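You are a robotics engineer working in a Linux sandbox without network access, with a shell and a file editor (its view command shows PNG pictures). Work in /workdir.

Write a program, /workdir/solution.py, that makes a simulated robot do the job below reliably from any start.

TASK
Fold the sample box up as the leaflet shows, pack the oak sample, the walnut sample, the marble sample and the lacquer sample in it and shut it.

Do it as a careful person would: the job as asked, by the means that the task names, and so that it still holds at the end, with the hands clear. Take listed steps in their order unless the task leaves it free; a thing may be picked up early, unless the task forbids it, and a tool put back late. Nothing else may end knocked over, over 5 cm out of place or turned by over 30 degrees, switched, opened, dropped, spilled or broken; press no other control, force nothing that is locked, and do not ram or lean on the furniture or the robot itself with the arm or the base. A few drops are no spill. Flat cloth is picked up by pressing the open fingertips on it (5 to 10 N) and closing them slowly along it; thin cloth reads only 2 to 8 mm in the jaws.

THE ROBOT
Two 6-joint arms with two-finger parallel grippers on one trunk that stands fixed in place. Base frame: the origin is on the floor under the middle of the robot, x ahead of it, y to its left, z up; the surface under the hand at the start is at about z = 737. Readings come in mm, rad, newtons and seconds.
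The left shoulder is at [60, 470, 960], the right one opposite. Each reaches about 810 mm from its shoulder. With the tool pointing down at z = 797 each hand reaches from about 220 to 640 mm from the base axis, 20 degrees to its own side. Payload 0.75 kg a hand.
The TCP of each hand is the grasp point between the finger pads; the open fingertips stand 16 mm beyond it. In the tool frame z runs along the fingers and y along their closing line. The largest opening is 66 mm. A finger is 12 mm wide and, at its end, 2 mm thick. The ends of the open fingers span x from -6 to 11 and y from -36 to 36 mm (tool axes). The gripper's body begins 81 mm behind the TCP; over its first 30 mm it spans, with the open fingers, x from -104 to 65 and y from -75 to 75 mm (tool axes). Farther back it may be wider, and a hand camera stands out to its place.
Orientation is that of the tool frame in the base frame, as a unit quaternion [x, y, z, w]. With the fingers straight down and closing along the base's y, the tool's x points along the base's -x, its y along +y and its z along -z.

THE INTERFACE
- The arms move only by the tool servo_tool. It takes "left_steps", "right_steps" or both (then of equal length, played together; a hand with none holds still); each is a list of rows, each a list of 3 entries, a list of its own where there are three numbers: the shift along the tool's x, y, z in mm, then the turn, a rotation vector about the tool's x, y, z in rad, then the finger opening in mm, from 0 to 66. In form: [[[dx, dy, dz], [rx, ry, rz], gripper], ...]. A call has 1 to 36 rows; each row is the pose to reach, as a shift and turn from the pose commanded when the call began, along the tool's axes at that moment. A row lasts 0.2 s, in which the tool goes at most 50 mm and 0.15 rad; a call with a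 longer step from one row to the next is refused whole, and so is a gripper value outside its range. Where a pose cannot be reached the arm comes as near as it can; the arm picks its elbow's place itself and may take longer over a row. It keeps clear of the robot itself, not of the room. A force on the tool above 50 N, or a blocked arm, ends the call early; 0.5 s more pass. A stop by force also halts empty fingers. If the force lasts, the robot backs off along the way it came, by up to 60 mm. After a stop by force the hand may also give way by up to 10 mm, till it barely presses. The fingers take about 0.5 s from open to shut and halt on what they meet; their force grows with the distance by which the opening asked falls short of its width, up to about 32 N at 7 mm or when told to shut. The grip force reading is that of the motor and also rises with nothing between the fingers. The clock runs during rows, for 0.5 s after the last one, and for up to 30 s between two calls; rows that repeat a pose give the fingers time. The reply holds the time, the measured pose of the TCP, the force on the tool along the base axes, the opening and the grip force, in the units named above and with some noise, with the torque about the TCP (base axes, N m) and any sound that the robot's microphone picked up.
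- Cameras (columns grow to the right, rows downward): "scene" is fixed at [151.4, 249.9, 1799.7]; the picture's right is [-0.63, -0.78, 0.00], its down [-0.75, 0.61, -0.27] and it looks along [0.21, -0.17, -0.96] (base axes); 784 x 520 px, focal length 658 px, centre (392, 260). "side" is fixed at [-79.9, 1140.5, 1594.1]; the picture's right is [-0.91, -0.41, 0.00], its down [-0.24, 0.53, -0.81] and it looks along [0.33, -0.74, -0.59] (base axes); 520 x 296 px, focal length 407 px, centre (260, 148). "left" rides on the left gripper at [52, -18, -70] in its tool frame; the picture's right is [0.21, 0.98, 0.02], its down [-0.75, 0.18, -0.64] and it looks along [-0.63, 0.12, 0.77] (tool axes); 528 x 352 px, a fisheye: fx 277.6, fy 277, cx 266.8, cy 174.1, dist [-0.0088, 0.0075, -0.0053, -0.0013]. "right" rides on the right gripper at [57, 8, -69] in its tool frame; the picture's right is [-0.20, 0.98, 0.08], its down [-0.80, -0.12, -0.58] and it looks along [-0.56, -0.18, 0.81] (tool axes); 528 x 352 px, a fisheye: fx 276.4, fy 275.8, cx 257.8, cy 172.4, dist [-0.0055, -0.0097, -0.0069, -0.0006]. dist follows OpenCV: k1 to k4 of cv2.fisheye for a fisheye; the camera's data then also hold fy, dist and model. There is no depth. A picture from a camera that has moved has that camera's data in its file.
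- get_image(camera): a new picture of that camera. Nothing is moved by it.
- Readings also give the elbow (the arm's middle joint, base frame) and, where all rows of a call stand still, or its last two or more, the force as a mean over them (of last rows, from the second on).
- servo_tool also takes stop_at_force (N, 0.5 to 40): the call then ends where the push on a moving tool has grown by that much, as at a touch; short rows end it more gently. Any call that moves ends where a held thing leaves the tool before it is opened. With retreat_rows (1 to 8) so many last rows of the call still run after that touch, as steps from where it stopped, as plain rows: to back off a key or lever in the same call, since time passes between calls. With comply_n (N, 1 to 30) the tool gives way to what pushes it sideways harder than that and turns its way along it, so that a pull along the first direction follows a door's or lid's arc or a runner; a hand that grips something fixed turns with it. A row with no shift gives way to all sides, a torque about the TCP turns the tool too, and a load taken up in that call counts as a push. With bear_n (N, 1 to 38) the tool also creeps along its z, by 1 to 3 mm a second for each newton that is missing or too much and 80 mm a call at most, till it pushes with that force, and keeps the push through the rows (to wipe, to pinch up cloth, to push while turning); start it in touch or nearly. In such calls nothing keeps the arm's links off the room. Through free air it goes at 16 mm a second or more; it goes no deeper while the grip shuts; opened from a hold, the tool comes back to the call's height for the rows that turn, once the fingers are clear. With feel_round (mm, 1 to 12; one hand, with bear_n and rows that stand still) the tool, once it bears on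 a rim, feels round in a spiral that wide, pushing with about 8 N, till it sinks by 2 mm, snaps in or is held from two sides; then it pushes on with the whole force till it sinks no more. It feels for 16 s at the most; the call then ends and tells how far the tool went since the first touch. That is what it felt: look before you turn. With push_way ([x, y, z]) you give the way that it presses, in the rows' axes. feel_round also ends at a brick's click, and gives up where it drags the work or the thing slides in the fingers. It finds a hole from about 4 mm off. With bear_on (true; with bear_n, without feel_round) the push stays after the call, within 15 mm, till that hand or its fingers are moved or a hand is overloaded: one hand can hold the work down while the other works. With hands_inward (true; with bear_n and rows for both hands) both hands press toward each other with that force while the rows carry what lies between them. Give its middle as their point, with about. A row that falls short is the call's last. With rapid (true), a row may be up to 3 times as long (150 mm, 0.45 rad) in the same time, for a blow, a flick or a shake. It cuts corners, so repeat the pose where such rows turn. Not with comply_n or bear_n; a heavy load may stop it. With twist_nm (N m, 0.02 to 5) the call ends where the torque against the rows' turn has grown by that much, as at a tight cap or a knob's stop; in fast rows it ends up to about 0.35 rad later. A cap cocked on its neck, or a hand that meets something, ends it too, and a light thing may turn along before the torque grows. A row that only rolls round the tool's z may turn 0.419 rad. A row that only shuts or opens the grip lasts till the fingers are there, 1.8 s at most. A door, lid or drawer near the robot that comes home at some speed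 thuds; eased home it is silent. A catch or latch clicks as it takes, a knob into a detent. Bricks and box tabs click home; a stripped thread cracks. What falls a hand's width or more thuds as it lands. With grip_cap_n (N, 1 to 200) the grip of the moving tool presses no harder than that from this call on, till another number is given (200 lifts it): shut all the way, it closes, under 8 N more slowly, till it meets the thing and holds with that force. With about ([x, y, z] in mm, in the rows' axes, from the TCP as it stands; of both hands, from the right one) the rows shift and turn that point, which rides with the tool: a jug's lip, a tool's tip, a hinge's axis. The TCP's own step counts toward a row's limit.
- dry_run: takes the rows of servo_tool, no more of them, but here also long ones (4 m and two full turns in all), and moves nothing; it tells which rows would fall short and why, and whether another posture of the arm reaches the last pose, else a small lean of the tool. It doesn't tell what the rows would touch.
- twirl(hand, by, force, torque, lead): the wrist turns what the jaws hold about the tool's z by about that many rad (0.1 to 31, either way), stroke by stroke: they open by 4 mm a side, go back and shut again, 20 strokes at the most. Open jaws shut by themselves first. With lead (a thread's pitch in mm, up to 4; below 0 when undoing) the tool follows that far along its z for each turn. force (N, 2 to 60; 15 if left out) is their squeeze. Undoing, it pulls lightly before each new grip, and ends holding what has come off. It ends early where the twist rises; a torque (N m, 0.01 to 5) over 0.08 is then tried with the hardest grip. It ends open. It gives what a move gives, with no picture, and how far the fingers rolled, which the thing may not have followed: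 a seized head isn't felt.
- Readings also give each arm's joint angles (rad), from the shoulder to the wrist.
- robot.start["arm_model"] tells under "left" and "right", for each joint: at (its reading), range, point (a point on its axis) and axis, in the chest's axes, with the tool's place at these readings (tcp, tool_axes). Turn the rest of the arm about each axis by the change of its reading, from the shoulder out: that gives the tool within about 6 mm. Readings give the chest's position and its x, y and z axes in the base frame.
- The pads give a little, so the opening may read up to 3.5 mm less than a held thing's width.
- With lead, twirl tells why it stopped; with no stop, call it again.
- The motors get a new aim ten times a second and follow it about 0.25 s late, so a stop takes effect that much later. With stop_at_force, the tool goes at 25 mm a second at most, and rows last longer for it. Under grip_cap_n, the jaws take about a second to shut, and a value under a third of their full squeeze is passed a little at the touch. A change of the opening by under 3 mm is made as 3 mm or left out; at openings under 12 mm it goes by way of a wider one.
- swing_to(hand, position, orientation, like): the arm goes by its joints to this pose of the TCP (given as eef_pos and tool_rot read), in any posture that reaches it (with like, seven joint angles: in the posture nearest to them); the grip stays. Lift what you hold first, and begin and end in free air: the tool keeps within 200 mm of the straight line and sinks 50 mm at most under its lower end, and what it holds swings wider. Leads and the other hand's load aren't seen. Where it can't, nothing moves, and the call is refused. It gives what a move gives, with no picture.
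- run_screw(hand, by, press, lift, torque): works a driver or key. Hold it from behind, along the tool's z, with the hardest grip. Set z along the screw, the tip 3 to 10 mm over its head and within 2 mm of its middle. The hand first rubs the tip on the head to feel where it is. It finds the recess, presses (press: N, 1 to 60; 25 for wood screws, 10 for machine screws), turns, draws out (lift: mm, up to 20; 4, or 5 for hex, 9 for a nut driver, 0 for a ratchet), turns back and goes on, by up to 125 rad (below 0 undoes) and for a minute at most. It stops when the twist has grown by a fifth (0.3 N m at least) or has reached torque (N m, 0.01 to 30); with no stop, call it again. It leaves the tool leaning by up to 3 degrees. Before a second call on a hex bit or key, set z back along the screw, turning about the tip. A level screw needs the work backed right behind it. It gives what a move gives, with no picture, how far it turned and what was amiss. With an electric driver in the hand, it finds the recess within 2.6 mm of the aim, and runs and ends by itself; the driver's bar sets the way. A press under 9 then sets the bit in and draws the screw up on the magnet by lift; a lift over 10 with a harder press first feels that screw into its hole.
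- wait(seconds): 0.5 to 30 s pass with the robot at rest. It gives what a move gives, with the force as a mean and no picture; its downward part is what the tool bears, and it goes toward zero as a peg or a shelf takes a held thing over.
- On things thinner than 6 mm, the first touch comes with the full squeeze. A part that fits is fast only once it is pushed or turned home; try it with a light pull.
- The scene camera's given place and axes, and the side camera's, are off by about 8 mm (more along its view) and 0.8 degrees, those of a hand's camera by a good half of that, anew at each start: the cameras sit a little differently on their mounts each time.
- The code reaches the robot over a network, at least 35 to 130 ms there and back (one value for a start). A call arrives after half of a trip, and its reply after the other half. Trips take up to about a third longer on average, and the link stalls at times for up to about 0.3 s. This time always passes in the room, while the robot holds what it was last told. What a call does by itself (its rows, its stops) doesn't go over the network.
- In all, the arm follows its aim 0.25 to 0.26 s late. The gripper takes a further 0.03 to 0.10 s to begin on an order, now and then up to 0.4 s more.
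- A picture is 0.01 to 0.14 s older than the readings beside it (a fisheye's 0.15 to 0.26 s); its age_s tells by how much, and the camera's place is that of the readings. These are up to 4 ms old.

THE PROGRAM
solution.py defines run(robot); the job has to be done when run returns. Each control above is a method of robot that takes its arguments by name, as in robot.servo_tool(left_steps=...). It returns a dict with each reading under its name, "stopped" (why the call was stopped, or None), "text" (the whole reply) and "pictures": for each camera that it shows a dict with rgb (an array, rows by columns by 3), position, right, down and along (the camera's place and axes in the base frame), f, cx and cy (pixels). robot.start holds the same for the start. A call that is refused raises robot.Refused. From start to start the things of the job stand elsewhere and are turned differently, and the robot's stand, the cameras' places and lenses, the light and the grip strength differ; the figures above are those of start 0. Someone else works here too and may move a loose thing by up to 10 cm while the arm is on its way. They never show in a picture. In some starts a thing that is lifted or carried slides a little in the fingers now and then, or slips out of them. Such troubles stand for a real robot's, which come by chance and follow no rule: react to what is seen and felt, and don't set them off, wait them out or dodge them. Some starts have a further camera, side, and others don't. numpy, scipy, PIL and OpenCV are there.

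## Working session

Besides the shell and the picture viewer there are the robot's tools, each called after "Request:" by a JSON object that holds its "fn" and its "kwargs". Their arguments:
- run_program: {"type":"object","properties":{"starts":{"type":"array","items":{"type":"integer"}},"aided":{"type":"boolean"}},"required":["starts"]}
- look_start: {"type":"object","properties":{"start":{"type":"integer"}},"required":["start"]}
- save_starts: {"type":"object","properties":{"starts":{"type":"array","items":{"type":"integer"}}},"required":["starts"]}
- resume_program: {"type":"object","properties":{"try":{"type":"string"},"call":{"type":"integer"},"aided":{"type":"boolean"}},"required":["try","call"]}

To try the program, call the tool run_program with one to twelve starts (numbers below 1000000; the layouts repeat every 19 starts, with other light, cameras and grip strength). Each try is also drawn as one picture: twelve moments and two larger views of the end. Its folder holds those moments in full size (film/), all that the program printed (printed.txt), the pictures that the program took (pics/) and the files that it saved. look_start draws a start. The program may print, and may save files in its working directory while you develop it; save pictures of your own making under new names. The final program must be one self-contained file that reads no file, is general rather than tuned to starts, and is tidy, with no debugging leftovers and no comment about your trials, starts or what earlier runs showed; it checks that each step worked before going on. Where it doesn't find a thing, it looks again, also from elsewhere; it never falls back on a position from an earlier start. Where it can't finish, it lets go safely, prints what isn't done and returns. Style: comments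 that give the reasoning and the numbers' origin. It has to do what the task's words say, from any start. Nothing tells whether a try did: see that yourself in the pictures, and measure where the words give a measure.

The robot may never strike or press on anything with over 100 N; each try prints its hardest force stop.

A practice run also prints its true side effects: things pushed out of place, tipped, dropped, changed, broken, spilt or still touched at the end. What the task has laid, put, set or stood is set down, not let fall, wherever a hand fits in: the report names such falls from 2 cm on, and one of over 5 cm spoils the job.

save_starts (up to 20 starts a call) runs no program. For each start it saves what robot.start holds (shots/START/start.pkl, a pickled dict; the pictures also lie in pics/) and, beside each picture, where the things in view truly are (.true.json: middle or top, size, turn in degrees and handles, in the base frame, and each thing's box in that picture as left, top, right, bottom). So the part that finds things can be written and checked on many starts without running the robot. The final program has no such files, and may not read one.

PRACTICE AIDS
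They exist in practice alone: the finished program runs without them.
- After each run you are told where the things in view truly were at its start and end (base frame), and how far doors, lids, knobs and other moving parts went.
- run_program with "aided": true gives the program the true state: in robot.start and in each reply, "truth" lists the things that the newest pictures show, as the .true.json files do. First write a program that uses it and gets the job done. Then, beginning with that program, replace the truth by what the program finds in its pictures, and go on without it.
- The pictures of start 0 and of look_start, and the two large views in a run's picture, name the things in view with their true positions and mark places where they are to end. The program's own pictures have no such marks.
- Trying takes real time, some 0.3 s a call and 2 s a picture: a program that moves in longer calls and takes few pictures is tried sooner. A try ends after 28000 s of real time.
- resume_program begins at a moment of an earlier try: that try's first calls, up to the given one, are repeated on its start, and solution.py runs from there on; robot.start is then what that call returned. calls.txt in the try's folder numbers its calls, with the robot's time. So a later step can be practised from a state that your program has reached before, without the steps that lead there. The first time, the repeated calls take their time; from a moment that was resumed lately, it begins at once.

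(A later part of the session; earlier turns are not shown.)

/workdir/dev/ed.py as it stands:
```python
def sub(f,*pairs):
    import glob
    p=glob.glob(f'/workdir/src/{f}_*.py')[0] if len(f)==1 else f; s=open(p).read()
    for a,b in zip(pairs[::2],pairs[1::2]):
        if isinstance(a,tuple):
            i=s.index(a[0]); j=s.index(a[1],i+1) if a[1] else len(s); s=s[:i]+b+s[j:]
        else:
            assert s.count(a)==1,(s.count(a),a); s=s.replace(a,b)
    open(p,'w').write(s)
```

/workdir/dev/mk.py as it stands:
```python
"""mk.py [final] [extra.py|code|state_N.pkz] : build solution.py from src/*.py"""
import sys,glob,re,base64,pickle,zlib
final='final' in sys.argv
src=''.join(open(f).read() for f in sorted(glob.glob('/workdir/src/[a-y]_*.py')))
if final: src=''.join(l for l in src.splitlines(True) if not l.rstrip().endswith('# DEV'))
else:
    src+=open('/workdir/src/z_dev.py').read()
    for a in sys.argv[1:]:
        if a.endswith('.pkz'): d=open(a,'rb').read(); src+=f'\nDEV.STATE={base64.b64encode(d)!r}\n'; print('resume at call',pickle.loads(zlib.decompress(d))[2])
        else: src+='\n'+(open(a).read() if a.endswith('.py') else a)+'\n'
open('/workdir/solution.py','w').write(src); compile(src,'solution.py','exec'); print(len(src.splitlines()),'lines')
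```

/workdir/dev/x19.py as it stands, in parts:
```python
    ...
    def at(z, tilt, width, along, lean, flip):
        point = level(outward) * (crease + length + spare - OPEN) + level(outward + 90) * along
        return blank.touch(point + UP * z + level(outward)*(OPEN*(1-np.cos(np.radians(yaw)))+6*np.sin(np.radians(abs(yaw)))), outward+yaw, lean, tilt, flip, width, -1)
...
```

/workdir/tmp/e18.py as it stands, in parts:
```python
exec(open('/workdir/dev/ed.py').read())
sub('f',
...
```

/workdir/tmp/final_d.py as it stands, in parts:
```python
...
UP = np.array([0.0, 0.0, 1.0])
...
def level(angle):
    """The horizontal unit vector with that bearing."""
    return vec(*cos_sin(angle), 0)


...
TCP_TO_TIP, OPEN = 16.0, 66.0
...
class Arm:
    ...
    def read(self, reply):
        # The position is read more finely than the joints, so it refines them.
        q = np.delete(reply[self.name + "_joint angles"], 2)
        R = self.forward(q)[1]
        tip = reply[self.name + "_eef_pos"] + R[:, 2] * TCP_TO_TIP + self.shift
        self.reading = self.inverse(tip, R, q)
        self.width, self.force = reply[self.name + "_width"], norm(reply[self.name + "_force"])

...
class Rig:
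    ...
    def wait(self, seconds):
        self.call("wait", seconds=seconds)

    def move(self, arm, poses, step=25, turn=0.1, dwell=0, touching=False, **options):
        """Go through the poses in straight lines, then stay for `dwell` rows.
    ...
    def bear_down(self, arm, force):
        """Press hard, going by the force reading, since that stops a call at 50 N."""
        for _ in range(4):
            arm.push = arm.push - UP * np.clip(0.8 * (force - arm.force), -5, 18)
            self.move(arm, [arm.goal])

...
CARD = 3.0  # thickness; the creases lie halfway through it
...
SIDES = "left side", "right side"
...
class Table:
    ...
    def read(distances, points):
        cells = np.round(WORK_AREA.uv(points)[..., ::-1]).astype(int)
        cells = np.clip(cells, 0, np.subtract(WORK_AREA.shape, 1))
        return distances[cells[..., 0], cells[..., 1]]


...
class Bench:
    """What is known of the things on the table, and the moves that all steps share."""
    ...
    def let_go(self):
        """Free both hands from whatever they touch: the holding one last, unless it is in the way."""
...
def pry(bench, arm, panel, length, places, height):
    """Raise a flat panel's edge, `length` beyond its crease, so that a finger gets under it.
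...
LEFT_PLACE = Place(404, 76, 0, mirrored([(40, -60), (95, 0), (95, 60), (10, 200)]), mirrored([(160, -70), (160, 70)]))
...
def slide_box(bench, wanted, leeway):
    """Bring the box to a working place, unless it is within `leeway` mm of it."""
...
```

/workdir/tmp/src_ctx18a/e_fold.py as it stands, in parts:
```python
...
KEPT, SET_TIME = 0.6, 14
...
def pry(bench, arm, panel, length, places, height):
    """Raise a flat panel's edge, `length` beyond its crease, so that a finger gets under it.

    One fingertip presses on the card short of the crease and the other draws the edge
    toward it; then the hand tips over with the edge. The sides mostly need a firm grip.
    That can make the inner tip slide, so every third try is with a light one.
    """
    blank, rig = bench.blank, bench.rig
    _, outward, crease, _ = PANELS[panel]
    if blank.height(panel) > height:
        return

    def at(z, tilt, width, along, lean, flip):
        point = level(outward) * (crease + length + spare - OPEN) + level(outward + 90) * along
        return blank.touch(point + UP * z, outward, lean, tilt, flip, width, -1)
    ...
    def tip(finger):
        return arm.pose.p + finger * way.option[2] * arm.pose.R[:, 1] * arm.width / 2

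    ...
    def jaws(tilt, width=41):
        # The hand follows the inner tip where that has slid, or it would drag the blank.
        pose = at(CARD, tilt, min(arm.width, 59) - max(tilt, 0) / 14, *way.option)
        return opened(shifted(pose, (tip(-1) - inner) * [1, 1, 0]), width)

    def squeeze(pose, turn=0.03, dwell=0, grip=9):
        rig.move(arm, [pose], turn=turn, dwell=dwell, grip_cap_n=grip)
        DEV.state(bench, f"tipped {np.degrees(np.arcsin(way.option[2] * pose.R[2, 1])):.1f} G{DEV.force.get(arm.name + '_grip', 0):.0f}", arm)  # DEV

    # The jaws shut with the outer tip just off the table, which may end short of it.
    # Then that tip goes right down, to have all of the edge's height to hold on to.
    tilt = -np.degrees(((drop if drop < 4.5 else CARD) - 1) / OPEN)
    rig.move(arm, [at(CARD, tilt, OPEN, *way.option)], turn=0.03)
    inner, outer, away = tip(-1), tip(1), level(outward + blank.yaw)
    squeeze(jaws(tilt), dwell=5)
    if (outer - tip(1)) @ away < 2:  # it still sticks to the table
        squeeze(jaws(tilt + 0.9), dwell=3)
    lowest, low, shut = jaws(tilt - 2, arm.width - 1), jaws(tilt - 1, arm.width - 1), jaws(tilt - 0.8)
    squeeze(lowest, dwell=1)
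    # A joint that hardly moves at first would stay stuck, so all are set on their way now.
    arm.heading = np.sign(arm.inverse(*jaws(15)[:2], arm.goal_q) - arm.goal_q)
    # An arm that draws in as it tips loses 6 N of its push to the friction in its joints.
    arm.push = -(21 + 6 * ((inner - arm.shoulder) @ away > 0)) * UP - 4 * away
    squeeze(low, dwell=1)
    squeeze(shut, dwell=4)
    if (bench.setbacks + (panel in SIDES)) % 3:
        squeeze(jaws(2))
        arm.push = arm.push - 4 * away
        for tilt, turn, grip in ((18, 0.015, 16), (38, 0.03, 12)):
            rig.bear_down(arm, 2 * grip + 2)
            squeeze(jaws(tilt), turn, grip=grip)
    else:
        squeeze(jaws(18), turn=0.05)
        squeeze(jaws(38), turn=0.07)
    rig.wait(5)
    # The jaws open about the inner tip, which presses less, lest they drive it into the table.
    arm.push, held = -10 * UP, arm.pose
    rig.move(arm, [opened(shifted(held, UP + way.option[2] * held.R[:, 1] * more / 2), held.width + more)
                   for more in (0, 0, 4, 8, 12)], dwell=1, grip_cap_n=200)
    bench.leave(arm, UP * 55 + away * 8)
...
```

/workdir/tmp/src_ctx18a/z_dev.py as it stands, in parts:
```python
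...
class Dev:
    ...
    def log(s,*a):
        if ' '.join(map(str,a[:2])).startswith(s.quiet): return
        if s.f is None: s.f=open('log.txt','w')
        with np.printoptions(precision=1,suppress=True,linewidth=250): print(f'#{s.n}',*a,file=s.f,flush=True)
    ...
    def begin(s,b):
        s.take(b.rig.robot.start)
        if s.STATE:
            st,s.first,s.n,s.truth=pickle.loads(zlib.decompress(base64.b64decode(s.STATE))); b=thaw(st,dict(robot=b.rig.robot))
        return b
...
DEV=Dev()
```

```bash
cd /workdir && cp -r src tmp/src_ctx19a && python3 - <<'E'
exec(open('/workdir/dev/ed.py').read())
sub('e','''    One fingertip presses on the card short of the crease and the other draws the edge
    toward it; then the hand tips over with the edge. The sides mostly need a firm grip.
    That can make the inner tip slide, so every third try is with a light one.
''','''    One fingertip presses on the card short of the crease and the other draws the edge
    toward it; then the hand tips over with the edge. Two tries in three are with a firm
    grip, which the sides mostly need; the inner wall is first tried with a light one.
''',
'''    lowest, low, shut = jaws(tilt - 2, arm.width - 1), jaws(tilt - 1, arm.width - 1), jaws(tilt - 0.8)
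''','''    # That eases the inner tip. For a firm grip it slides on to the crease, where the rising panel will back it.
    firm = (bench.setbacks + (panel in SIDES)) % 3 > 0
    firm = getattr(DEV, 'firm', firm)  # DEV
    width = min(arm.width - 1, length - 0.5 if firm else OPEN)
    lowest, low, shut = jaws(tilt - 2, width), jaws(tilt - 1, width), jaws(tilt - 0.8)
''',
'''    arm.push = -(21 + 6 * ((inner - arm.shoulder) @ away > 0)) * UP - 4 * away
''','''    arm.push = -(21 + 6 * ((inner - arm.shoulder) @ away > 0)) * UP - (2 if firm else 4) * away
''',
('''    if (bench.setbacks + (panel in SIDES)) % 3:
''','''            squeeze(jaws(tilt), turn, grip=grip)
'''),'''    if firm:
        squeeze(jaws(-1))
        rig.bear_down(arm, 36)
        # On flat card the inner tip holds a third of its push, and more as the panel rises.
        for tilt, pose in [(tilt, jaws(tilt, 35)) for tilt in (-1, 2, 5, 8, 12, 16, 22, 28, 35, 42)]:
            arm.push = arm.push - UP * np.clip(0.5 * (37 - arm.force), -5, 2)
            squeeze(pose, turn=0.015, grip=min(11.5 + 0.75 * tilt, 21))
            if tilt == 16:  # the crease slackens, and should the edge slip off, it stays up for a better hold
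                rig.wait(SET_TIME)
''')
E
sed -n 72,108p src/e_fold.py; python3 dev/mk.py runs/140_start4005/state_2.pkz "DEV.patience=6;DEV.last=3"
```

```text
        rig.move(arm, [pose], turn=turn, dwell=dwell, grip_cap_n=grip)
        DEV.state(bench, f"tipped {np.degrees(np.arcsin(way.option[2] * pose.R[2, 1])):.1f} G{DEV.force.get(arm.name + '_grip', 0):.0f}", arm)  # DEV

    # The jaws shut with the outer tip just off the table, which may end short of it.
    # Then that tip goes right down, to have all of the edge's height to hold on to.
    tilt = -np.degrees(((drop if drop < 4.5 else CARD) - 1) / OPEN)
    rig.move(arm, [at(CARD, tilt, OPEN, *way.option)], turn=0.03)
    inner, outer, away = tip(-1), tip(1), level(outward + blank.yaw)
    squeeze(jaws(tilt), dwell=5)
    if (outer - tip(1)) @ away < 2:  # it still sticks to the table
        squeeze(jaws(tilt + 0.9), dwell=3)
    # That eases the inner tip. For a firm grip it slides on to the crease, where the rising panel will back it.
    firm = (bench.setbacks + (panel in SIDES)) % 3 > 0
    firm = getattr(DEV, 'firm', firm)  # DEV
    width = min(arm.width - 1, length - 0.5 if firm else OPEN)
    lowest, low, shut = jaws(tilt - 2, width), jaws(tilt - 1, width), jaws(tilt - 0.8)
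    squeeze(lowest, dwell=1)
    # A joint that hardly moves at first would stay stuck, so all are set on their way now.
    arm.heading = np.sign(arm.inverse(*jaws(15)[:2], arm.goal_q) - arm.goal_q)
    # An arm that draws in as it tips loses 6 N of its push to the friction in its joints.
    arm.push = -(21 + 6 * ((inner - arm.shoulder) @ away > 0)) * UP - (2 if firm else 4) * away
    squeeze(low, dwell=1)
    squeeze(shut, dwell=4)
    if firm:
        squeeze(jaws(-1))
        rig.bear_down(arm, 36)
        # On flat card the inner tip holds a third of its push, and more as the panel rises.
        for tilt, pose in [(tilt, jaws(tilt, 35)) for tilt in (-1, 2, 5, 8, 12, 16, 22, 28, 35, 42)]:
            arm.push = arm.push - UP * np.clip(0.5 * (37 - arm.force), -5, 2)
            squeeze(pose, turn=0.015, grip=min(11.5 + 0.75 * tilt, 21))
            if tilt == 16:  # the crease slackens, and should the edge slip off, it stays up for a better hold
                rig.wait(SET_TIME)
            squeeze(jaws(tilt), turn, grip=grip)
    else:
        squeeze(jaws(18), turn=0.05)
        squeeze(jaws(38), turn=0.07)
    rig.wait(5)
resume at call 182
2756 lines
```

Request:
{"fn": "resume_program", "kwargs": {"try": "140_start4005", "call": 182, "aided": true}}

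```text
start 4005: the program crashed; ended at 354 s after 15 calls; force stops 0; side effects: sample box is still touched; sample box left side is still touched; picture: runs/146_start4005/film.png
truly, at the start (base frame, mm): sample box middle [472.0, 234.0, 736.0], turned 2.0 degrees; oak sample middle [567.0, -74.0, 744.0], turned 161.0 degrees; sample box inside top [472.0, 236.0, 737.0], turned 2.0 degrees; walnut sample middle [350.0, -78.0, 744.0], turned -57.0 degrees; marble sample middle [543.0, -199.0, 744.0], turned 155.0 degrees; lacquer sample middle [465.0, -111.0, 744.0], turned -110.0 degrees; sample box left front ear middle [362.0, 117.0, 736.0], turned to -0.0 degrees (shut 90.0, open 0.0); sample box left side middle [357.0, 229.0, 736.0], turned to 0.0 degrees (shut 90.0, open 0.0); sample box front wall middle [477.0, 123.0, 736.0], turned to -0.0 degrees (shut 90.0, open 0.0); sample box wall top middle [478.0, 96.0, 736.0], turned to -0.0 degrees (shut 90.0, open 0.0); sample box inner wall middle [479.0, 69.0, 736.0], turned to 0.0 degrees (shut 90.0, open 0.0); sample box left back ear middle [352.0, 339.0, 736.0], turned to 0.0 degrees (shut 90.0, open 0.0); sample box right front ear middle [592.0, 126.0, 736.0], turned to -0.0 degrees (shut 90.0, open 0.0); sample box back wall middle [468.0, 345.0, 736.0], turned to -0.0 degrees (shut 90.0, open 0.0); sample box right side middle [588.0, 239.0, 736.0], turned to 0.0 degrees (shut 90.0, open 0.0); sample box right back ear middle [583.0, 349.0, 736.0], turned to 0.0 degrees (shut 90.0, open 0.0)
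truly, at the end (base frame, mm): sample box middle [409.0, 75.0, 736.0], turned -3.0 degrees; oak sample middle [593.0, -308.0, 744.0], turned 106.0 degrees; sample box inside top [409.0, 76.0, 738.0], turned -3.0 degrees; walnut sample middle [263.0, -260.0, 744.0], turned -45.0 degrees; marble sample middle [551.0, -218.0, 744.0], turned 116.0 degrees; lacquer sample middle [494.0, -298.0, 744.0], turned -67.0 degrees; sample box left side middle [294.0, 81.0, 737.0], turned to 1.5 degrees (shut 90.0, open 0.0); sample box left back ear middle [300.0, 191.0, 737.0], turned to 0.0 degrees (shut 90.0, open 0.0); sample box left front ear middle [288.0, -31.0, 737.0], turned to 0.0 degrees (shut 90.0, open 0.0); sample box back wall middle [416.0, 185.0, 736.0], turned to 0.0 degrees (shut 90.0, open 0.0); sample box front wall middle [403.0, -36.0, 736.0], turned to 0.0 degrees (shut 90.0, open 0.0); sample box wall top middle [401.0, -63.0, 736.0], turned to 0.0 degrees (shut 90.0, open 0.0); sample box inner wall middle [400.0, -90.0, 736.0], turned to -0.0 degrees (shut 90.0, open 0.0); sample box left lid wing middle [316.0, 300.0, 736.0], turned to 0.0 degrees (shut 90.0, open 0.0); sample box right side middle [525.0, 68.0, 736.0], turned to 0.0 degrees (shut 90.0, open 0.0); sample box lid middle [421.0, 290.0, 736.0], turned to -0.0 degrees (shut 90.0, open 0.0)
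truly, parts that move: sample box left front ear turns from 90 (shut) to 0 (open) degrees: -0 at the start, -0 to -0 on the way, 0 at the end; sample box left side turns from 90 (shut) to 0 (open) degrees: 0 at the start, 0 to 1.6 on the way, 1.5 at the end; sample box front wall turns from 90 (shut) to 0 (open) degrees: -0 at the start, -0 to -0 on the way, 0 at the end; sample box wall top turns from 90 (shut) to 0 (open) degrees: -0 at the start, -0 to -0 on the way, 0 at the end; sample box inner wall turns from 90 (shut) to 0 (open) degrees: 0 at the start, 0 to 0 on the way, -0 at the end; sample box left back ear turns from 90 (shut) to 0 (open) degrees: 0 at the start, 0 to 0 on the way, 0 at the end; sample box right front ear turns from 90 (shut) to 0 (open) degrees: -0 at the start, -0 to -0 on the way, -0 at the end; sample box back wall turns from 90 (shut) to 0 (open) degrees: -0 at the start, -0 to -0 on the way, 0 at the end
Traceback (most recent call last):
  File "solution.py", line 2648, in run
    attempt(bench, *how)
    ~~~~~~~^^^^^^^^^^^^^
  File "solution.py", line 2631, in attempt
    return step(bench, *arguments)
  File "solution.py", line 1631, in fold_side
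    pry(bench, arm, side, 48, (0, 30, -30, 60, -60), 16)
    ~~~^^^^^^^^^^^^^^^^^^^^^^^^^^^^^^^^^^^^^^^^^^^^^^^^^
  File "solution.py", line 1612, in pry
    squeeze(jaws(tilt), turn, grip=grip)
                        ^^^^
NameError: name 'turn' is not defined
```

```bash
cd /workdir && grep -v "plan" runs/146*/log.txt | cut -c1-150
```

```text
#182 ===== 2 fold the left side t=0
#186   drop 7.3 lag 0,0,-1 push 0,0,-21 w65.5 F22 err -8,2,1,0 
#188   tipped -1.7 G9 lag 0,1,0 push 0,0,-21 w51.2 F23 err -5,2,1,0 
#189   tipped -3.7 G0 lag -2,0,0 push 0,0,-21 w47.3 F13 err -6,2,1,0 
#190   tipped -2.7 G0 lag -1,0,0 push 2,0,-21 w47.1 F21 err -7,3,1,0 
#191   tipped -2.5 G8 lag 0,0,-1 push 2,0,-21 w46.5 F22 err -7,3,1,0 
#192   tipped -1.0 G7 lag 1,0,-1 push 2,0,-21 w46.4 F20 err -8,3,1,0 
#197   tipped -1.0 G10 lag 0,0,-1 push 2,0,-48 w46.4 F34 err -8,3,1,0 
```

```bash
cd /workdir && python3 - <<'E'
exec(open('/workdir/dev/ed.py').read())
sub('e','''            squeeze(jaws(tilt), turn, grip=grip)
''','')
E
python3 dev/mk.py runs/140_start4005/state_2.pkz "DEV.patience=6;DEV.last=3"
```

```text
resume at call 182
2755 lines
```

Request:
{"fn": "resume_program", "kwargs": {"try": "140_start4005", "call": 182, "aided": true}}

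```text
start 4005: the program ran to its end; ended at 1018 s after 299 calls; force stops 0; side effects: none; picture: runs/147_start4005/film.png
truly, at the start (base frame, mm): sample box middle [472.0, 234.0, 736.0], turned 2.0 degrees; oak sample middle [567.0, -74.0, 744.0], turned 161.0 degrees; sample box inside top [472.0, 236.0, 737.0], turned 2.0 degrees; walnut sample middle [350.0, -78.0, 744.0], turned -57.0 degrees; marble sample middle [543.0, -199.0, 744.0], turned 155.0 degrees; lacquer sample middle [465.0, -111.0, 744.0], turned -110.0 degrees; sample box left front ear middle [362.0, 117.0, 736.0], turned to -0.0 degrees (shut 90.0, open 0.0); sample box left side middle [357.0, 229.0, 736.0], turned to 0.0 degrees (shut 90.0, open 0.0); sample box front wall middle [477.0, 123.0, 736.0], turned to -0.0 degrees (shut 90.0, open 0.0); sample box wall top middle [478.0, 96.0, 736.0], turned to -0.0 degrees (shut 90.0, open 0.0); sample box inner wall middle [479.0, 69.0, 736.0], turned to 0.0 degrees (shut 90.0, open 0.0); sample box left back ear middle [352.0, 339.0, 736.0], turned to 0.0 degrees (shut 90.0, open 0.0); sample box right front ear middle [592.0, 126.0, 736.0], turned to -0.0 degrees (shut 90.0, open 0.0); sample box back wall middle [468.0, 345.0, 736.0], turned to -0.0 degrees (shut 90.0, open 0.0); sample box right side middle [588.0, 239.0, 736.0], turned to 0.0 degrees (shut 90.0, open 0.0); sample box right back ear middle [583.0, 349.0, 736.0], turned to 0.0 degrees (shut 90.0, open 0.0)
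truly, at the end (base frame, mm): sample box middle [386.0, 73.0, 736.0], turned 5.0 degrees; oak sample middle [593.0, -308.0, 744.0], turned 106.0 degrees; sample box inside top [386.0, 75.0, 738.0], turned 5.0 degrees; walnut sample middle [263.0, -260.0, 744.0], turned -45.0 degrees; marble sample middle [551.0, -218.0, 744.0], turned 116.0 degrees; lacquer sample middle [494.0, -298.0, 744.0], turned -67.0 degrees; sample box lid flap middle [358.0, 389.0, 736.0], turned to 0.0 degrees (shut 90.0, open 0.0); sample box left lid wing middle [261.0, 282.0, 736.0], turned to 0.0 degrees (shut 90.0, open 0.0); sample box lid middle [367.0, 288.0, 736.0], turned to 0.0 degrees (shut 90.0, open 0.0); sample box left back ear middle [280.0, 174.0, 760.0], turned to -1.2 degrees (shut 90.0, open 0.0); sample box right lid wing middle [471.0, 301.0, 736.0], turned to 0.0 degrees (shut 90.0, open 0.0); sample box back wall middle [376.0, 183.0, 736.0], turned to -0.0 degrees (shut 90.0, open 0.0); sample box right back ear middle [491.0, 193.0, 738.0], turned to 0.8 degrees (shut 90.0, open 0.0); sample box left side middle [290.0, 64.0, 760.0], turned to 80.1 degrees (shut 90.0, open 0.0); sample box inner wall middle [400.0, -91.0, 736.0], turned to -0.0 degrees (shut 90.0, open 0.0); sample box left front ear middle [300.0, -48.0, 760.0], turned to -1.2 degrees (shut 90.0, open 0.0)
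truly, parts that move: sample box left front ear turns from 90 (shut) to 0 (open) degrees: -0 at the start, -2.2 to -0 on the way, -1.2 at the end; sample box left side turns from 90 (shut) to 0 (open) degrees: 0 at the start, 0 to 135.5 on the way, 80.1 at the end; sample box front wall turns from 90 (shut) to 0 (open) degrees: -0 at the start, -0 to 0.3 on the way, 0.2 at the end; sample box wall top turns from 90 (shut) to 0 (open) degrees: -0 at the start, -0 to -0 on the way, 0 at the end; sample box inner wall turns from 90 (shut) to 0 (open) degrees: 0 at the start, 0 to 0 on the way, -0 at the end; sample box left back ear turns from 90 (shut) to 0 (open) degrees: 0 at the start, -2.2 to 0 on the way, -1.2 at the end; sample box right front ear turns from 90 (shut) to 0 (open) degrees: -0 at the start, -0 to 0.6 on the way, 0.5 at the end; sample box back wall turns from 90 (shut) to 0 (open) degrees: -0 at the start, -0.1 to 0.4 on the way, -0 at the end
Could not fold the right side: the right side did not come up.
```

```bash
cd /workdir && grep -v "plan" runs/147*/log.txt | cut -c1-150
```

```text
#182 ===== 2 fold the left side t=0
#186   drop 7.6 lag 0,0,-1 push 0,0,-21 w65.5 F22 err -8,2,1,0 
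#188   tipped -1.7 G6 lag 0,-1,0 push 0,0,-21 w50.6 F20 err -6,3,1,0 
#189   tipped -3.7 G0 lag -2,0,0 push 0,0,-21 w47.3 F13 err -6,3,1,0 
#190   tipped -2.7 G0 lag -1,0,0 push 2,0,-21 w47.2 F21 err -7,4,1,0 
#191   tipped -2.5 G8 lag 0,0,-1 push 2,0,-21 w46.5 F22 err -8,4,1,0 
#192   tipped -1.0 G7 lag 1,-1,-1 push 2,0,-21 w46.4 F21 err -8,4,1,0 
#197   tipped -1.0 G10 lag 0,0,-1 push 2,0,-48 w46.4 F36 err -9,4,1,0 
#198   tipped 2.0 G13 lag 0,0,-1 push 2,0,-49 w46.1 F37 err -9,4,1,0 LS=4
#199   tipped 5.0 G16 lag 0,0,-1 push 2,0,-49 w46.1 F39 err -9,4,1,0 LS=7
#200   tipped 8.0 G16 lag 0,0,-1 push 2,0,-48 w46.0 F40 err -9,4,1,0 LS=10
#201   tipped 12.0 G19 lag 0,-1,-1 push 2,0,-46 w45.8 F38 err -9,4,1,0 LS=13
#202   tipped 16.0 G18 lag 1,-1,0 push 2,0,-46 w45.5 F39 err -10,5,1,0 LS=16
#204 !! servo_tool stopped in row 2 (left hand): the held thing left the tool; the commanded pose is now the measured one
#205   tipped 22.0 G0 lag 4,-2,-3 push 2,0,-46 w33.4 F39 err -9,5,1,0 LS=2
#206   tipped 28.0 G0 lag 4,-2,-3 push 2,0,-45 w32.6 F42 err -10,5,1,0 
#207   tipped 35.0 G0 lag 4,-2,-3 push 2,0,-42 w32.2 F40 err -10,5,1,0 
#208   tipped 42.0 G0 lag 5,-2,-4 push 2,0,-41 w31.7 F41 err -10,6,1,0 
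#216   look 0.99 [410.  72.] -4 err -1,-2,1,-1 
#216 SETBACK the left side did not come up
#225   look 1.00 [409.  72.] -4 err -1,-1,1,-1 
#230   drop 2.8 lag 0,0,-1 push 0,0,-21 w65.7 F22 err -4,-1,1,-1 
#232   tipped -1.6 G5 lag -1,0,-1 push 0,0,-21 w56.2 F21 err -2,1,1,-1 
#233   tipped -3.6 G2 lag -4,0,0 push 0,0,-21 w47.8 F6 err -3,1,1,-1 
#234   tipped -2.6 G1 lag 0,0,0 push 2,0,-21 w47.8 F21 err -6,0,1,-1 
#235   tipped -2.4 G8 lag 0,0,0 push 2,0,-21 w47.1 F20 err -7,0,1,-1 
#236   tipped -1.0 G7 lag 0,-1,0 push 2,0,-21 w47.1 F22 err -7,0,1,-1 LS=5
#241   tipped -1.0 G10 lag 0,0,-1 push 2,0,-48 w46.9 F40 err -8,1,1,-1 
#242   tipped 2.0 G12 lag 0,0,-1 push 2,0,-46 w46.4 F35 err -8,1,1,-1 LS=8
#243   tipped 5.0 G14 lag -1,-1,-1 push 2,0,-47 w45.8 F37 err -8,1,1,-1 LS=11
#244   tipped 8.0 G16 lag -1,0,0 push 2,0,-47 w45.8 F37 err -8,1,1,-1 LS=14
#245   tipped 12.0 G19 lag 0,-1,-1 push 2,0,-47 w45.4 F40 err -9,1,1,-1 LS=17
#246   tipped 16.0 G19 lag 1,-1,0 push 2,0,-46 w45.2 F39 err -10,2,1,-1 LS=21
#248   tipped 22.0 G18 lag 3,-2,0 push 2,0,-46 w45.1 F40 err -12,2,1,0 LS=26
#249   tipped 28.0 G17 lag 4,-2,0 push 2,0,-45 w44.9 F40 err -13,3,1,-1 LS=32
#250   tipped 35.0 G20 lag 5,-3,0 push 2,0,-43 w44.9 F41 err -14,3,1,-1 LS=39
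#251   tipped 42.0 G19 lag 6,-3,1 push 2,0,-41 w44.6 F42 err -15,3,1,-1 LS=46
#258   look 0.97 [425.  66.] -3 err -1,-2,1,0 LS=21(est 26)
#258 held fold the left side (25, -20, -8, -1) 30 ((np.float64(14.0), -40, 2), 0, 28, 1, 66.0) 37 25 False
#268   look 0.99 [426.  67.] -3 err 1,-1,1,0 LS=21(est 26)
#274   over lag -2,-1,-1 push 3,0,-4 w60.7 F15 err -1,-1,1,1 LS=135
#283   look 0.96 [427.  67.] -4 err -1,-1,1,0 LS=80
#283 ===== 3 fold the right side t=562
#286 SETBACK no hand reaches to lift the right side
#294   look 0.98 [425.  64.] -4 err -1,-2,1,0 
#294 goal [404.   76.  735.2] 0
#299   pushed by haul lag -1,0,1 push 0,0,0 w1.8 F7 err 21,-12,1,-4 
#305   look 0.84 [402.  75.] 0 err -3,-3,1,0 
#310   drop 2.8 lag -2,2,0 push 0,0,-21 w65.9 F16 err -3,-3,1,0 
#312   tipped -1.6 G4 lag 0,1,0 push 0,0,-21 w53.2 F9 err 3,-3,1,0 
#313   tipped -3.6 G0 lag 0,2,0 push 0,0,-21 w46.8 F25 err 5,-4,1,1 
#314   tipped -2.6 G0 lag -2,2,0 push -2,0,-27 w47.1 F20 err 7,-4,1,1 
#315   tipped -2.4 G8 lag -2,1,0 push -2,0,-27 w46.4 F20 err 7,-4,1,1 
#316   tipped -1.0 G8 lag -2,2,0 push -2,0,-27 w46.3 F20 err 8,-4,1,1 
#321   tipped -1.0 G9 lag -2,2,-1 push -2,0,-53 w46.1 F39 err 9,-4,1,1 
#322   tipped 2.0 G13 lag -3,2,-1 push -2,0,-52 w45.9 F38 err 10,-4,1,0 RS=4
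#323   tipped 5.0 G16 lag -4,2,-1 push -2,0,-51 w45.8 F36 err 11,-5,1,0 RS=6
#324   tipped 8.0 G16 lag -4,3,-1 push -2,0,-52 w45.8 F38 err 11,-5,1,0 RS=9
#325   tipped 12.0 G20 lag -4,3,-1 push -2,0,-51 w45.5 F37 err 12,-5,1,0 RS=13
#326 !! servo_tool stopped in row 4 (left hand): the held thing left the tool; the commanded pose is now the measured one
#327   tipped 16.0 G0 lag -8,4,-3 push -2,0,-51 w34.1 F40 err 9,-3,1,0 RS=0
#329   tipped 22.0 G0 lag -8,4,-4 push -2,0,-50 w33.5 F38 err 9,-3,1,-1 
#330   tipped 28.0 G0 lag -7,3,-4 push -2,0,-50 w32.9 F35 err 6,1,1,-3 
#331   tipped 35.0 G0 lag -5,3,-4 push -2,0,-51 w32.6 F36 err 3,4,1,-4 
#332   tipped 42.0 G0 lag -5,3,-4 push -2,0,-51 w30.8 F48 err 2,4,1,-4 
#340   look 0.98 [395.  70.] 4 err -3,-1,1,0 
#340 SETBACK the right side did not come up
#349   look 0.97 [395.  69.] 4 err -2,-2,1,0 
#356   drop 2.7 lag -3,2,-1 push 0,0,-21 w66.0 F16 err -2,-2,1,0 
#358   tipped -1.4 G2 lag 1,1,0 push 0,0,-21 w52.6 F9 err 2,-1,1,0 
#359   tipped -3.4 G0 lag -1,1,0 push 0,0,-21 w50.8 F25 err 3,-1,1,0 
#360   tipped -2.4 G0 lag -2,1,-1 push -4,0,-27 w51.7 F19 err 4,-1,1,0 
#361   tipped -2.2 G6 lag -3,1,-1 push -4,0,-27 w50.4 F20 err 4,-1,1,0 
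#362   tipped 18.0 G0 lag -6,2,-2 push -4,0,-27 w39.1 F15 err 5,0,1,0 
#363   tipped 38.0 G0 lag -1,1,1 push -4,0,-27 w40.3 F17 err 6,1,1,0 
#370   look 0.99 [386.  66.] 3 err -1,-1,2,-1 
#370 SETBACK the right side did not come up
#379   look 0.98 [386.  66.] 3 err -1,-1,2,-1 
#383   sample oak [ 590. -310.] moved 0 0.97 err [-3. -2.] -2
#385   sample walnut [ 260. -263.] moved 3 0.94 err [-3. -3.] 1
#387   sample marble [ 548.5 -221.5] moved 2 0.96 err [-2.5 -3.5] 0
#389   sample lacquer [ 490. -300.] moved 0 0.97 err [-4. -2.] -1
#389 goal [404.   76.  735.5] 0
#395   pushed by haul lag -1,-1,0 push 0,0,0 w1.8 F10 err -18,-8,2,3 
#401   look 0.96 [403.  73.] 0 err -1,-2,2,0 
#406   drop 2.5 lag -3,2,-1 push 0,0,-21 w65.9 F16 err -1,-2,2,0 
#408   tipped -1.3 G5 lag 0,2,0 push 0,0,-21 w52.9 F12 err 3,-3,2,0 
#409   tipped -3.3 G0 lag 0,1,0 push 0,0,-21 w46.4 F27 err 5,-3,2,0 
#410   tipped -2.3 G0 lag -2,2,-1 push -2,0,-27 w46.5 F20 err 7,-4,2,0 
#411   tipped -2.1 G8 lag -2,2,-1 push -2,0,-27 w46.1 F20 err 7,-4,2,0 
#412   tipped -1.0 G9 lag -2,1,-1 push -2,0,-27 w46.0 F21 err 7,-4,2,0 
#417   tipped -1.0 G10 lag -2,1,-1 push -2,0,-57 w46.0 F42 err 9,-4,2,0 
#418   tipped 2.0 G13 lag -3,2,-1 push -2,0,-54 w45.8 F41 err 9,-4,2,0 RS=4
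#419   tipped 5.0 G12 lag -3,2,-1 push -2,0,-52 w45.8 F37 err 10,-5,2,0 RS=6
#420   tipped 8.0 G16 lag -4,3,-1 push -2,0,-52 w45.6 F38 err 10,-5,2,0 RS=9
#421   tipped 12.0 G19 lag -4,3,-1 push -2,0,-51 w45.6 F37 err 10,-5,2,0 RS=13
#422   tipped 16.0 G19 lag -4,3,-1 push -2,0,-51 w45.4 F37 err 11,-5,2,0 RS=16
#424 !! servo_tool stopped in row 5 (left hand): the held thing left the tool; the commanded pose is now the measured one
#425   tipped 22.0 G0 lag -8,4,-4 push -2,0,-51 w33.1 F39 err 8,-4,2,-1 RS=3
#426   tipped 28.0 G0 lag -6,3,-4 push -2,0,-51 w32.6 F36 err 5,-1,2,-3 
#427   tipped 35.0 G0 lag -5,3,-4 push -2,0,-51 w32.4 F31 err 2,1,2,-4 
#428   tipped 42.0 G0 lag -4,3,-5 push -2,0,-53 w31.3 F45 err 1,2,2,-4 
#436   look 0.98 [402.  71.] 4 err -2,-1,2,-1 
#436 SETBACK the right side did not come up
#445   look 0.96 [403.  72.] 5 err -1,-1,2,0 
#452   drop 2.7 lag -3,2,-1 push 0,0,-21 w65.7 F16 err -1,-1,2,0 
#454   tipped -1.5 G2 lag -2,2,0 push 0,0,-21 w45.9 F9 err 8,-1,2,0 
#455   tipped -3.5 G3 lag -1,2,-1 push 0,0,-21 w43.7 F24 err 9,-1,2,0 
#456   tipped -2.5 G3 lag -2,2,-1 push -2,0,-27 w43.7 F20 err 9,-2,2,0 
#457   tipped -2.3 G8 lag -2,2,-1 push -2,0,-27 w43.2 F20 err 9,-1,2,0 
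#458   tipped -1.0 G8 lag -3,2,-1 push -2,0,-27 w43.2 F20 err 10,-1,2,0 
#463   tipped -1.0 G10 lag -2,2,-1 push -2,0,-54 w43.0 F36 err 11,-2,2,0 
#464   tipped 2.0 G13 lag -3,3,-1 push -2,0,-55 w43.0 F40 err 12,-2,2,0 RS=7
#465   tipped 5.0 G13 lag -4,3,-1 push -2,0,-53 w43.0 F39 err 12,-2,2,0 RS=10
#466   tipped 8.0 G16 lag -4,3,-1 push -2,0,-53 w42.9 F37 err 13,-3,2,0 RS=13
#467   tipped 12.0 G20 lag -4,4,0 push -2,0,-52 w42.8 F38 err 13,-3,2,0 RS=16
#468   tipped 16.0 G20 lag -5,4,0 push -2,0,-52 w42.9 F37 err 13,-3,2,0 
#470   tipped 22.0 G0 lag -7,5,-2 push -2,0,-54 w34.8 F36 err 13,-3,2,0 RS=0
#471   tipped 28.0 G0 lag -7,5,-3 push -2,0,-54 w34.2 F37 err 13,-3,2,0 
#472   tipped 35.0 G0 lag -7,5,-3 push -2,0,-54 w33.7 F38 err 13,-3,2,0 
#473   tipped 42.0 G0 lag -6,5,-3 push -2,0,-54 w33.1 F46 err 13,-3,2,0 
#480   look 0.96 [384.  72.] 5 err -2,0,2,0 RS=3
#480 SETBACK the right side did not come up
```

```bash
cd /workdir && python3 - <<'E'
exec(open('/workdir/dev/ed.py').read())
sub('e',('''    # The jaws shut with the outer tip just off the table, which may end short of it.
''','''    squeeze(lowest, dwell=1)
'''),'''    # The jaws shut with the outer tip just off the table, which may end short of it.
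    firm = panel in SIDES or bench.setbacks % 3 > 0
    firm = getattr(DEV, 'firm', firm)  # DEV
    tilt, width = -np.degrees(((drop if drop < 4.5 else CARD) - 1) / OPEN), length - 0.5 if firm else 41
    rig.move(arm, [at(CARD, tilt, OPEN, *way.option)], turn=0.03)
    inner, outer, away = tip(-1), tip(1), level(outward + blank.yaw)
    squeeze(jaws(tilt, width), dwell=5)
    if (outer - tip(1)) @ away < 2:  # it still sticks to the table
        squeeze(jaws(tilt + 0.9, width), dwell=3)
    # Then that tip goes right down, to have all of the edge's height to hold on to. This eases the
    # inner tip; for a firm grip it slides on to the crease, where the rising panel will back it.
    width = width if firm else arm.width - 1
    lowest, low, shut = jaws(tilt - 2, width), jaws(tilt - 1, width), jaws(tilt - 0.8)
''',
('''        for tilt, pose in [(tilt, jaws(tilt, 35))''','''    else:
        squeeze(jaws(18), turn=0.05)'''),'''        for tilt, pose in [(tilt, jaws(tilt, 35)) for tilt in DEV.tilts]:
            arm.push = arm.push - UP * np.clip(0.5 * (37 - arm.force), -5, 2)
            squeeze(pose, turn=DEV.turn, grip=min(11.5 + DEV.ramp * tilt, DEV.top))
            if arm.width < length - 9:  # the edge has slipped off
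                break
''')
E
cat > dev/x20.py <<'E'
def run(robot):
    b=DEV.begin(Bench(robot))
    for side in SIDES:
        for k in range(N):
            try:
                slide_box(b,LEFT_PLACE,12); pry(b,b.rig.left,side,48,(0,30,-30,60,-60),16); break
            except Setback as e: DEV.log('SETBACK',e,DEV.truth[side]['now']); b.let_go()
E
python3 dev/mk.py runs/140_start4005/state_2.pkz dev/x20.py "N=3;DEV.tilts=(-1,3,8,13,24,33,42);DEV.turn=0.04;DEV.ramp=0.85;DEV.top=30"
```

```text
resume at call 182
2764 lines
```

Request:
{"fn": "resume_program", "kwargs": {"try": "140_start4005", "call": 182, "aided": true}}

```text
start 4005: the program ran to its end; ended at 705 s after 203 calls; force stops 0; side effects: none; picture: runs/148_start4005/film.png
truly, at the start (base frame, mm): sample box middle [472.0, 234.0, 736.0], turned 2.0 degrees; oak sample middle [567.0, -74.0, 744.0], turned 161.0 degrees; sample box inside top [472.0, 236.0, 737.0], turned 2.0 degrees; walnut sample middle [350.0, -78.0, 744.0], turned -57.0 degrees; marble sample middle [543.0, -199.0, 744.0], turned 155.0 degrees; lacquer sample middle [465.0, -111.0, 744.0], turned -110.0 degrees; sample box left front ear middle [362.0, 117.0, 736.0], turned to -0.0 degrees (shut 90.0, open 0.0); sample box left side middle [357.0, 229.0, 736.0], turned to 0.0 degrees (shut 90.0, open 0.0); sample box front wall middle [477.0, 123.0, 736.0], turned to -0.0 degrees (shut 90.0, open 0.0); sample box wall top middle [478.0, 96.0, 736.0], turned to -0.0 degrees (shut 90.0, open 0.0); sample box inner wall middle [479.0, 69.0, 736.0], turned to 0.0 degrees (shut 90.0, open 0.0); sample box left back ear middle [352.0, 339.0, 736.0], turned to 0.0 degrees (shut 90.0, open 0.0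); sample box right front ear middle [592.0, 126.0, 736.0], turned to -0.0 degrees (shut 90.0, open 0.0); sample box back wall middle [468.0, 345.0, 736.0], turned to -0.0 degrees (shut 90.0, open 0.0); sample box right side middle [588.0, 239.0, 736.0], turned to 0.0 degrees (shut 90.0, open 0.0); sample box right back ear middle [583.0, 349.0, 736.0], turned to 0.0 degrees (shut 90.0, open 0.0)
truly, at the end (base frame, mm): sample box middle [381.0, 85.0, 736.0], turned 0.0 degrees; oak sample middle [593.0, -308.0, 744.0], turned 106.0 degrees; sample box inside top [381.0, 86.0, 738.0], turned 0.0 degrees; walnut sample middle [263.0, -260.0, 744.0], turned -45.0 degrees; marble sample middle [551.0, -218.0, 744.0], turned 116.0 degrees; lacquer sample middle [494.0, -298.0, 744.0], turned -67.0 degrees; sample box left lid wing middle [274.0, 303.0, 736.0], turned to 0.1 degrees (shut 90.0, open 0.0); sample box lid flap middle [379.0, 402.0, 736.0], turned to 0.0 degrees (shut 90.0, open 0.0); sample box lid middle [380.0, 301.0, 736.0], turned to 0.0 degrees (shut 90.0, open 0.0); sample box left back ear middle [265.0, 194.0, 736.0], turned to 1.0 degrees (shut 90.0, open 0.0); sample box back wall middle [380.0, 195.0, 736.0], turned to -0.0 degrees (shut 90.0, open 0.0); sample box right lid wing middle [485.0, 305.0, 736.0], turned to 0.0 degrees (shut 90.0, open 0.0); sample box right back ear middle [496.0, 195.0, 737.0], turned to 1.3 degrees (shut 90.0, open 0.0); sample box left side middle [265.0, 84.0, 736.0], turned to 0.0 degrees (shut 90.0, open 0.0); sample box inner wall middle [382.0, -81.0, 736.0], turned to -0.0 degrees (shut 90.0, open 0.0); sample box wall top middle [382.0, -54.0, 736.0], turned to 0.0 degrees (shut 90.0, open 0.0)
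truly, parts that move: sample box left front ear turns from 90 (shut) to 0 (open) degrees: -0 at the start, -0 to 0.2 on the way, 0 at the end; sample box left side turns from 90 (shut) to 0 (open) degrees: 0 at the start, 0 to 14.3 on the way, 0 at the end; sample box front wall turns from 90 (shut) to 0 (open) degrees: -0 at the start, -0 to 0.2 on the way, 0.1 at the end; sample box wall top turns from 90 (shut) to 0 (open) degrees: -0 at the start, -0 to -0 on the way, 0 at the end; sample box inner wall turns from 90 (shut) to 0 (open) degrees: 0 at the start, 0 to 0 on the way, -0 at the end; sample box left back ear turns from 90 (shut) to 0 (open) degrees: 0 at the start, 0 to 1.1 on the way, 1 at the end; sample box right front ear turns from 90 (shut) to 0 (open) degrees: -0 at the start, -0 to 0.1 on the way, 0.1 at the end; sample box back wall turns from 90 (shut) to 0 (open) degrees: -0 at the start, -0 to 0.2 on the way, -0 at the end
```

```bash
cd /workdir && grep  "tipped\|SETB\|drop\|!!" runs/148*/log.txt | cut -c1-90
```

```text
#186   drop 7.4 lag 0,0,-1 push 0,0,-21 w65.5 F22 err -8,3,1,0 
#188   tipped -1.7 G8 lag 0,-1,0 push 0,0,-21 w50.1 F23 err -6,3,1,0 
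#189   tipped -3.7 G0 lag -2,0,0 push 0,0,-21 w47.6 F13 err -6,3,1,0 
#190   tipped -2.7 G0 lag 0,-1,0 push 2,0,-21 w47.5 F19 err -7,4,1,0 
#191   tipped -2.5 G7 lag 0,-1,-1 push 2,0,-21 w46.5 F18 err -8,4,1,0 
#192   tipped -1.0 G6 lag 0,-1,-1 push 2,0,-21 w46.5 F20 err -8,4,1,0 
#197   tipped -1.0 G10 lag 0,-1,-1 push 2,0,-47 w46.4 F35 err -8,4,1,0 
#198   tipped 3.0 G12 lag 0,-1,-1 push 2,0,-47 w46.1 F36 err -8,4,1,0 LS=5
#199   tipped 8.0 G18 lag -1,-1,0 push 2,0,-48 w45.8 F40 err -8,4,1,0 LS=10
#200   tipped 13.0 G18 lag 0,-1,0 push 2,0,-47 w45.6 F39 err -9,5,1,0 LS=14
#201 !! servo_tool stopped in row 2 (left hand): the held thing left the tool; the command
#202   tipped 24.0 G0 lag 2,-2,-2 push 2,0,-46 w33.1 F40 err -11,4,1,0 LS=-0
#210 SETBACK the left side did not come up 0.0
#217   drop 2.5 lag 0,2,-1 push 0,0,-21 w65.7 F21 err -3,0,1,0 
#219   tipped -1.3 G7 lag -1,2,0 push 0,0,-21 w56.6 F20 err -1,1,1,0 
#220   tipped -3.3 G3 lag -3,2,0 push 0,0,-21 w49.7 F11 err -2,1,1,0 
#221   tipped -2.3 G0 lag 0,1,0 push 2,0,-21 w46.7 F19 err -6,2,1,0 
#222   tipped -2.1 G9 lag 0,1,-1 push 2,0,-21 w46.3 F19 err -6,2,1,0 
#223   tipped -1.0 G9 lag 0,2,-1 push 2,0,-21 w46.3 F21 err -7,3,1,0 
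#228   tipped -1.0 G9 lag 0,2,-1 push 2,0,-52 w46.3 F37 err -7,3,1,0 
#229   tipped 3.0 G12 lag 0,2,-1 push 2,0,-52 w46.1 F37 err -7,3,1,0 LS=5
#230   tipped 8.0 G18 lag 0,2,-1 push 2,0,-52 w45.8 F41 err -7,3,1,0 LS=10
#231   tipped 13.0 G18 lag 1,1,-1 push 2,0,-50 w45.6 F39 err -8,4,1,0 LS=14
#232 !! servo_tool stopped in row 2 (left hand): the held thing left the tool; the command
#233   tipped 24.0 G0 lag 2,1,-2 push 2,0,-49 w33.1 F40 err -9,4,1,1 LS=-0
#241 SETBACK the left side did not come up 0.0
#262   drop 8.2 lag 0,2,-1 push 0,0,-21 w65.7 F22 err -2,-1,1,-1 
#264   tipped -1.7 G7 lag -1,1,-1 push 0,0,-21 w58.1 F22 err -1,0,1,-1 
#265   tipped -3.7 G0 lag -3,1,0 push 0,0,-21 w49.5 F13 err -2,0,1,-1 
#266   tipped -2.7 G0 lag 1,0,0 push 2,0,-21 w46.4 F21 err -7,0,1,-1 
#267   tipped -2.5 G8 lag 1,0,0 push 2,0,-21 w46.0 F20 err -7,0,1,-1 
#268   tipped -1.0 G8 lag 1,1,-1 push 2,0,-21 w45.9 F22 err -8,0,1,-1 
#273   tipped -1.0 G10 lag 1,2,-1 push 2,0,-47 w45.9 F34 err -8,0,1,-1 
#274   tipped 3.0 G13 lag 1,2,-1 push 2,0,-48 w45.8 F38 err -8,0,1,-1 LS=5
#275   tipped 8.0 G19 lag 1,1,-1 push 2,0,-47 w45.2 F38 err -8,0,1,-1 LS=10
#276   tipped 13.0 G0 lag 4,2,-2 push 2,0,-47 w34.1 F36 err -6,1,1,-1 LS=0
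#283 SETBACK the left side did not come up 0.0
#288   drop 2.8 lag -2,2,0 push 0,0,-21 w66.0 F19 err -1,-1,1,0 
#290   tipped -1.5 G2 lag -1,2,0 push 0,0,-21 w49.9 F17 err 6,-3,1,0 
#291   tipped -3.5 G0 lag -1,1,1 push 0,0,-21 w46.1 F27 err 7,-3,1,0 
#292   tipped -2.5 G0 lag -1,2,0 push -2,0,-27 w46.8 F21 err 8,-3,1,0 
#293   tipped -2.3 G6 lag -3,2,0 push -2,0,-27 w43.2 F20 err 11,-3,1,0 
#294   tipped -1.0 G6 lag -2,1,0 push -2,0,-27 w43.2 F21 err 11,-3,1,0 
#299   tipped -1.0 G10 lag -4,3,0 push -2,0,-52 w42.8 F28 err 14,-4,1,0 
#300   tipped 3.0 G0 lag -7,2,-1 push -2,0,-54 w35.0 F40 err 13,-4,1,0 
#307 SETBACK the right side did not come up -0.0
#332   drop 2.6 lag -3,1,0 push 0,0,-21 w66.0 F15 err -1,-2,1,0 
#334   tipped -1.4 G4 lag 0,2,0 push 0,0,-21 w50.6 F9 err 5,-4,1,0 
#335   tipped -3.4 G0 lag -1,1,0 push 0,0,-21 w47.2 F28 err 6,-4,1,1 
#336   tipped -2.4 G0 lag -2,1,0 push -2,0,-27 w47.3 F20 err 6,-4,1,1 
#337   tipped -2.2 G7 lag -2,1,0 push -2,0,-27 w46.5 F20 err 6,-4,1,0 
#338   tipped -1.0 G7 lag -2,1,0 push -2,0,-27 w46.5 F20 err 6,-4,1,0 
#343   tipped -1.0 G10 lag -2,1,0 push -2,0,-57 w46.4 F43 err 8,-4,1,0 
#344   tipped 3.0 G13 lag -3,1,0 push -2,0,-54 w46.1 F38 err 8,-5,1,0 RS=5
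#345   tipped 8.0 G18 lag -4,2,-1 push -2,0,-53 w45.6 F39 err 9,-5,1,0 RS=9
#346 !! servo_tool stopped in row 3 (left hand): the held thing left the tool; the command
#347   tipped 13.0 G0 lag -9,4,-3 push -2,0,-53 w33.9 F38 err 8,-4,1,0 RS=0
#355 SETBACK the right side did not come up 0.0
#361   drop 2.9 lag -2,1,0 push 0,0,-21 w65.9 F16 err -1,-1,1,0 
#363   tipped -1.7 G2 lag -2,1,0 push 0,0,-21 w49.8 F14 err 7,-3,1,0 
#364   tipped -3.7 G0 lag 0,1,0 push 0,0,-21 w46.3 F23 err 8,-3,1,0 
#365   tipped -2.7 G0 lag -1,1,0 push -2,0,-27 w46.5 F20 err 9,-3,1,0 
#366   tipped -2.5 G8 lag -2,1,0 push -2,0,-27 w45.8 F19 err 9,-3,1,0 
#367   tipped -1.0 G8 lag -2,0,0 push -2,0,-27 w45.8 F20 err 9,-3,1,0 
#372   tipped -1.0 G10 lag -3,1,0 push -2,0,-58 w45.6 F37 err 11,-3,1,0 
#373   tipped 3.0 G12 lag -3,1,-1 push -2,0,-58 w45.2 F42 err 11,-3,1,0 RS=4
#374   tipped 8.0 G19 lag -3,2,0 push -2,0,-55 w44.9 F38 err 11,-3,1,0 RS=9
#375 !! servo_tool stopped in row 3 (left hand): the held thing left the tool; the command
#376   tipped 13.0 G0 lag -7,2,-2 push -2,0,-55 w33.4 F40 err 10,-4,1,0 RS=0
#384 SETBACK the right side did not come up 0.0
```

```bash
cd /workdir && python3 - <<'E'
exec(open('/workdir/dev/ed.py').read())
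sub('e','''    width = width if firm else arm.width - 1
    lowest, low, shut = jaws(tilt - 2, width), jaws(tilt - 1, width), jaws(tilt - 0.8)
''','''    loose, tight = (width, width - 3.2) if firm else (arm.width - 1, width)
    lowest, low, shut = jaws(tilt - 2, loose), jaws(tilt - 1, loose), jaws(tilt - 0.8, tight)
''','''        squeeze(jaws(-1))
''','''        squeeze(jaws(-1, tight))
''','''                break
    else:
        squeeze(jaws(18)''','''                break
            if 5 <= tilt <= 12:
                rig.wait(DEV.pause)
    else:
        squeeze(jaws(18)''')
E
python3 dev/mk.py runs/140_start4005/state_2.pkz dev/x20.py "N=3;DEV.tilts=(-1,2,5,8,12,16,22,28,35,42);DEV.turn=0.012;DEV.ramp=0.7;DEV.top=20;DEV.pause=20"
```

```text
resume at call 182
2766 lines
```

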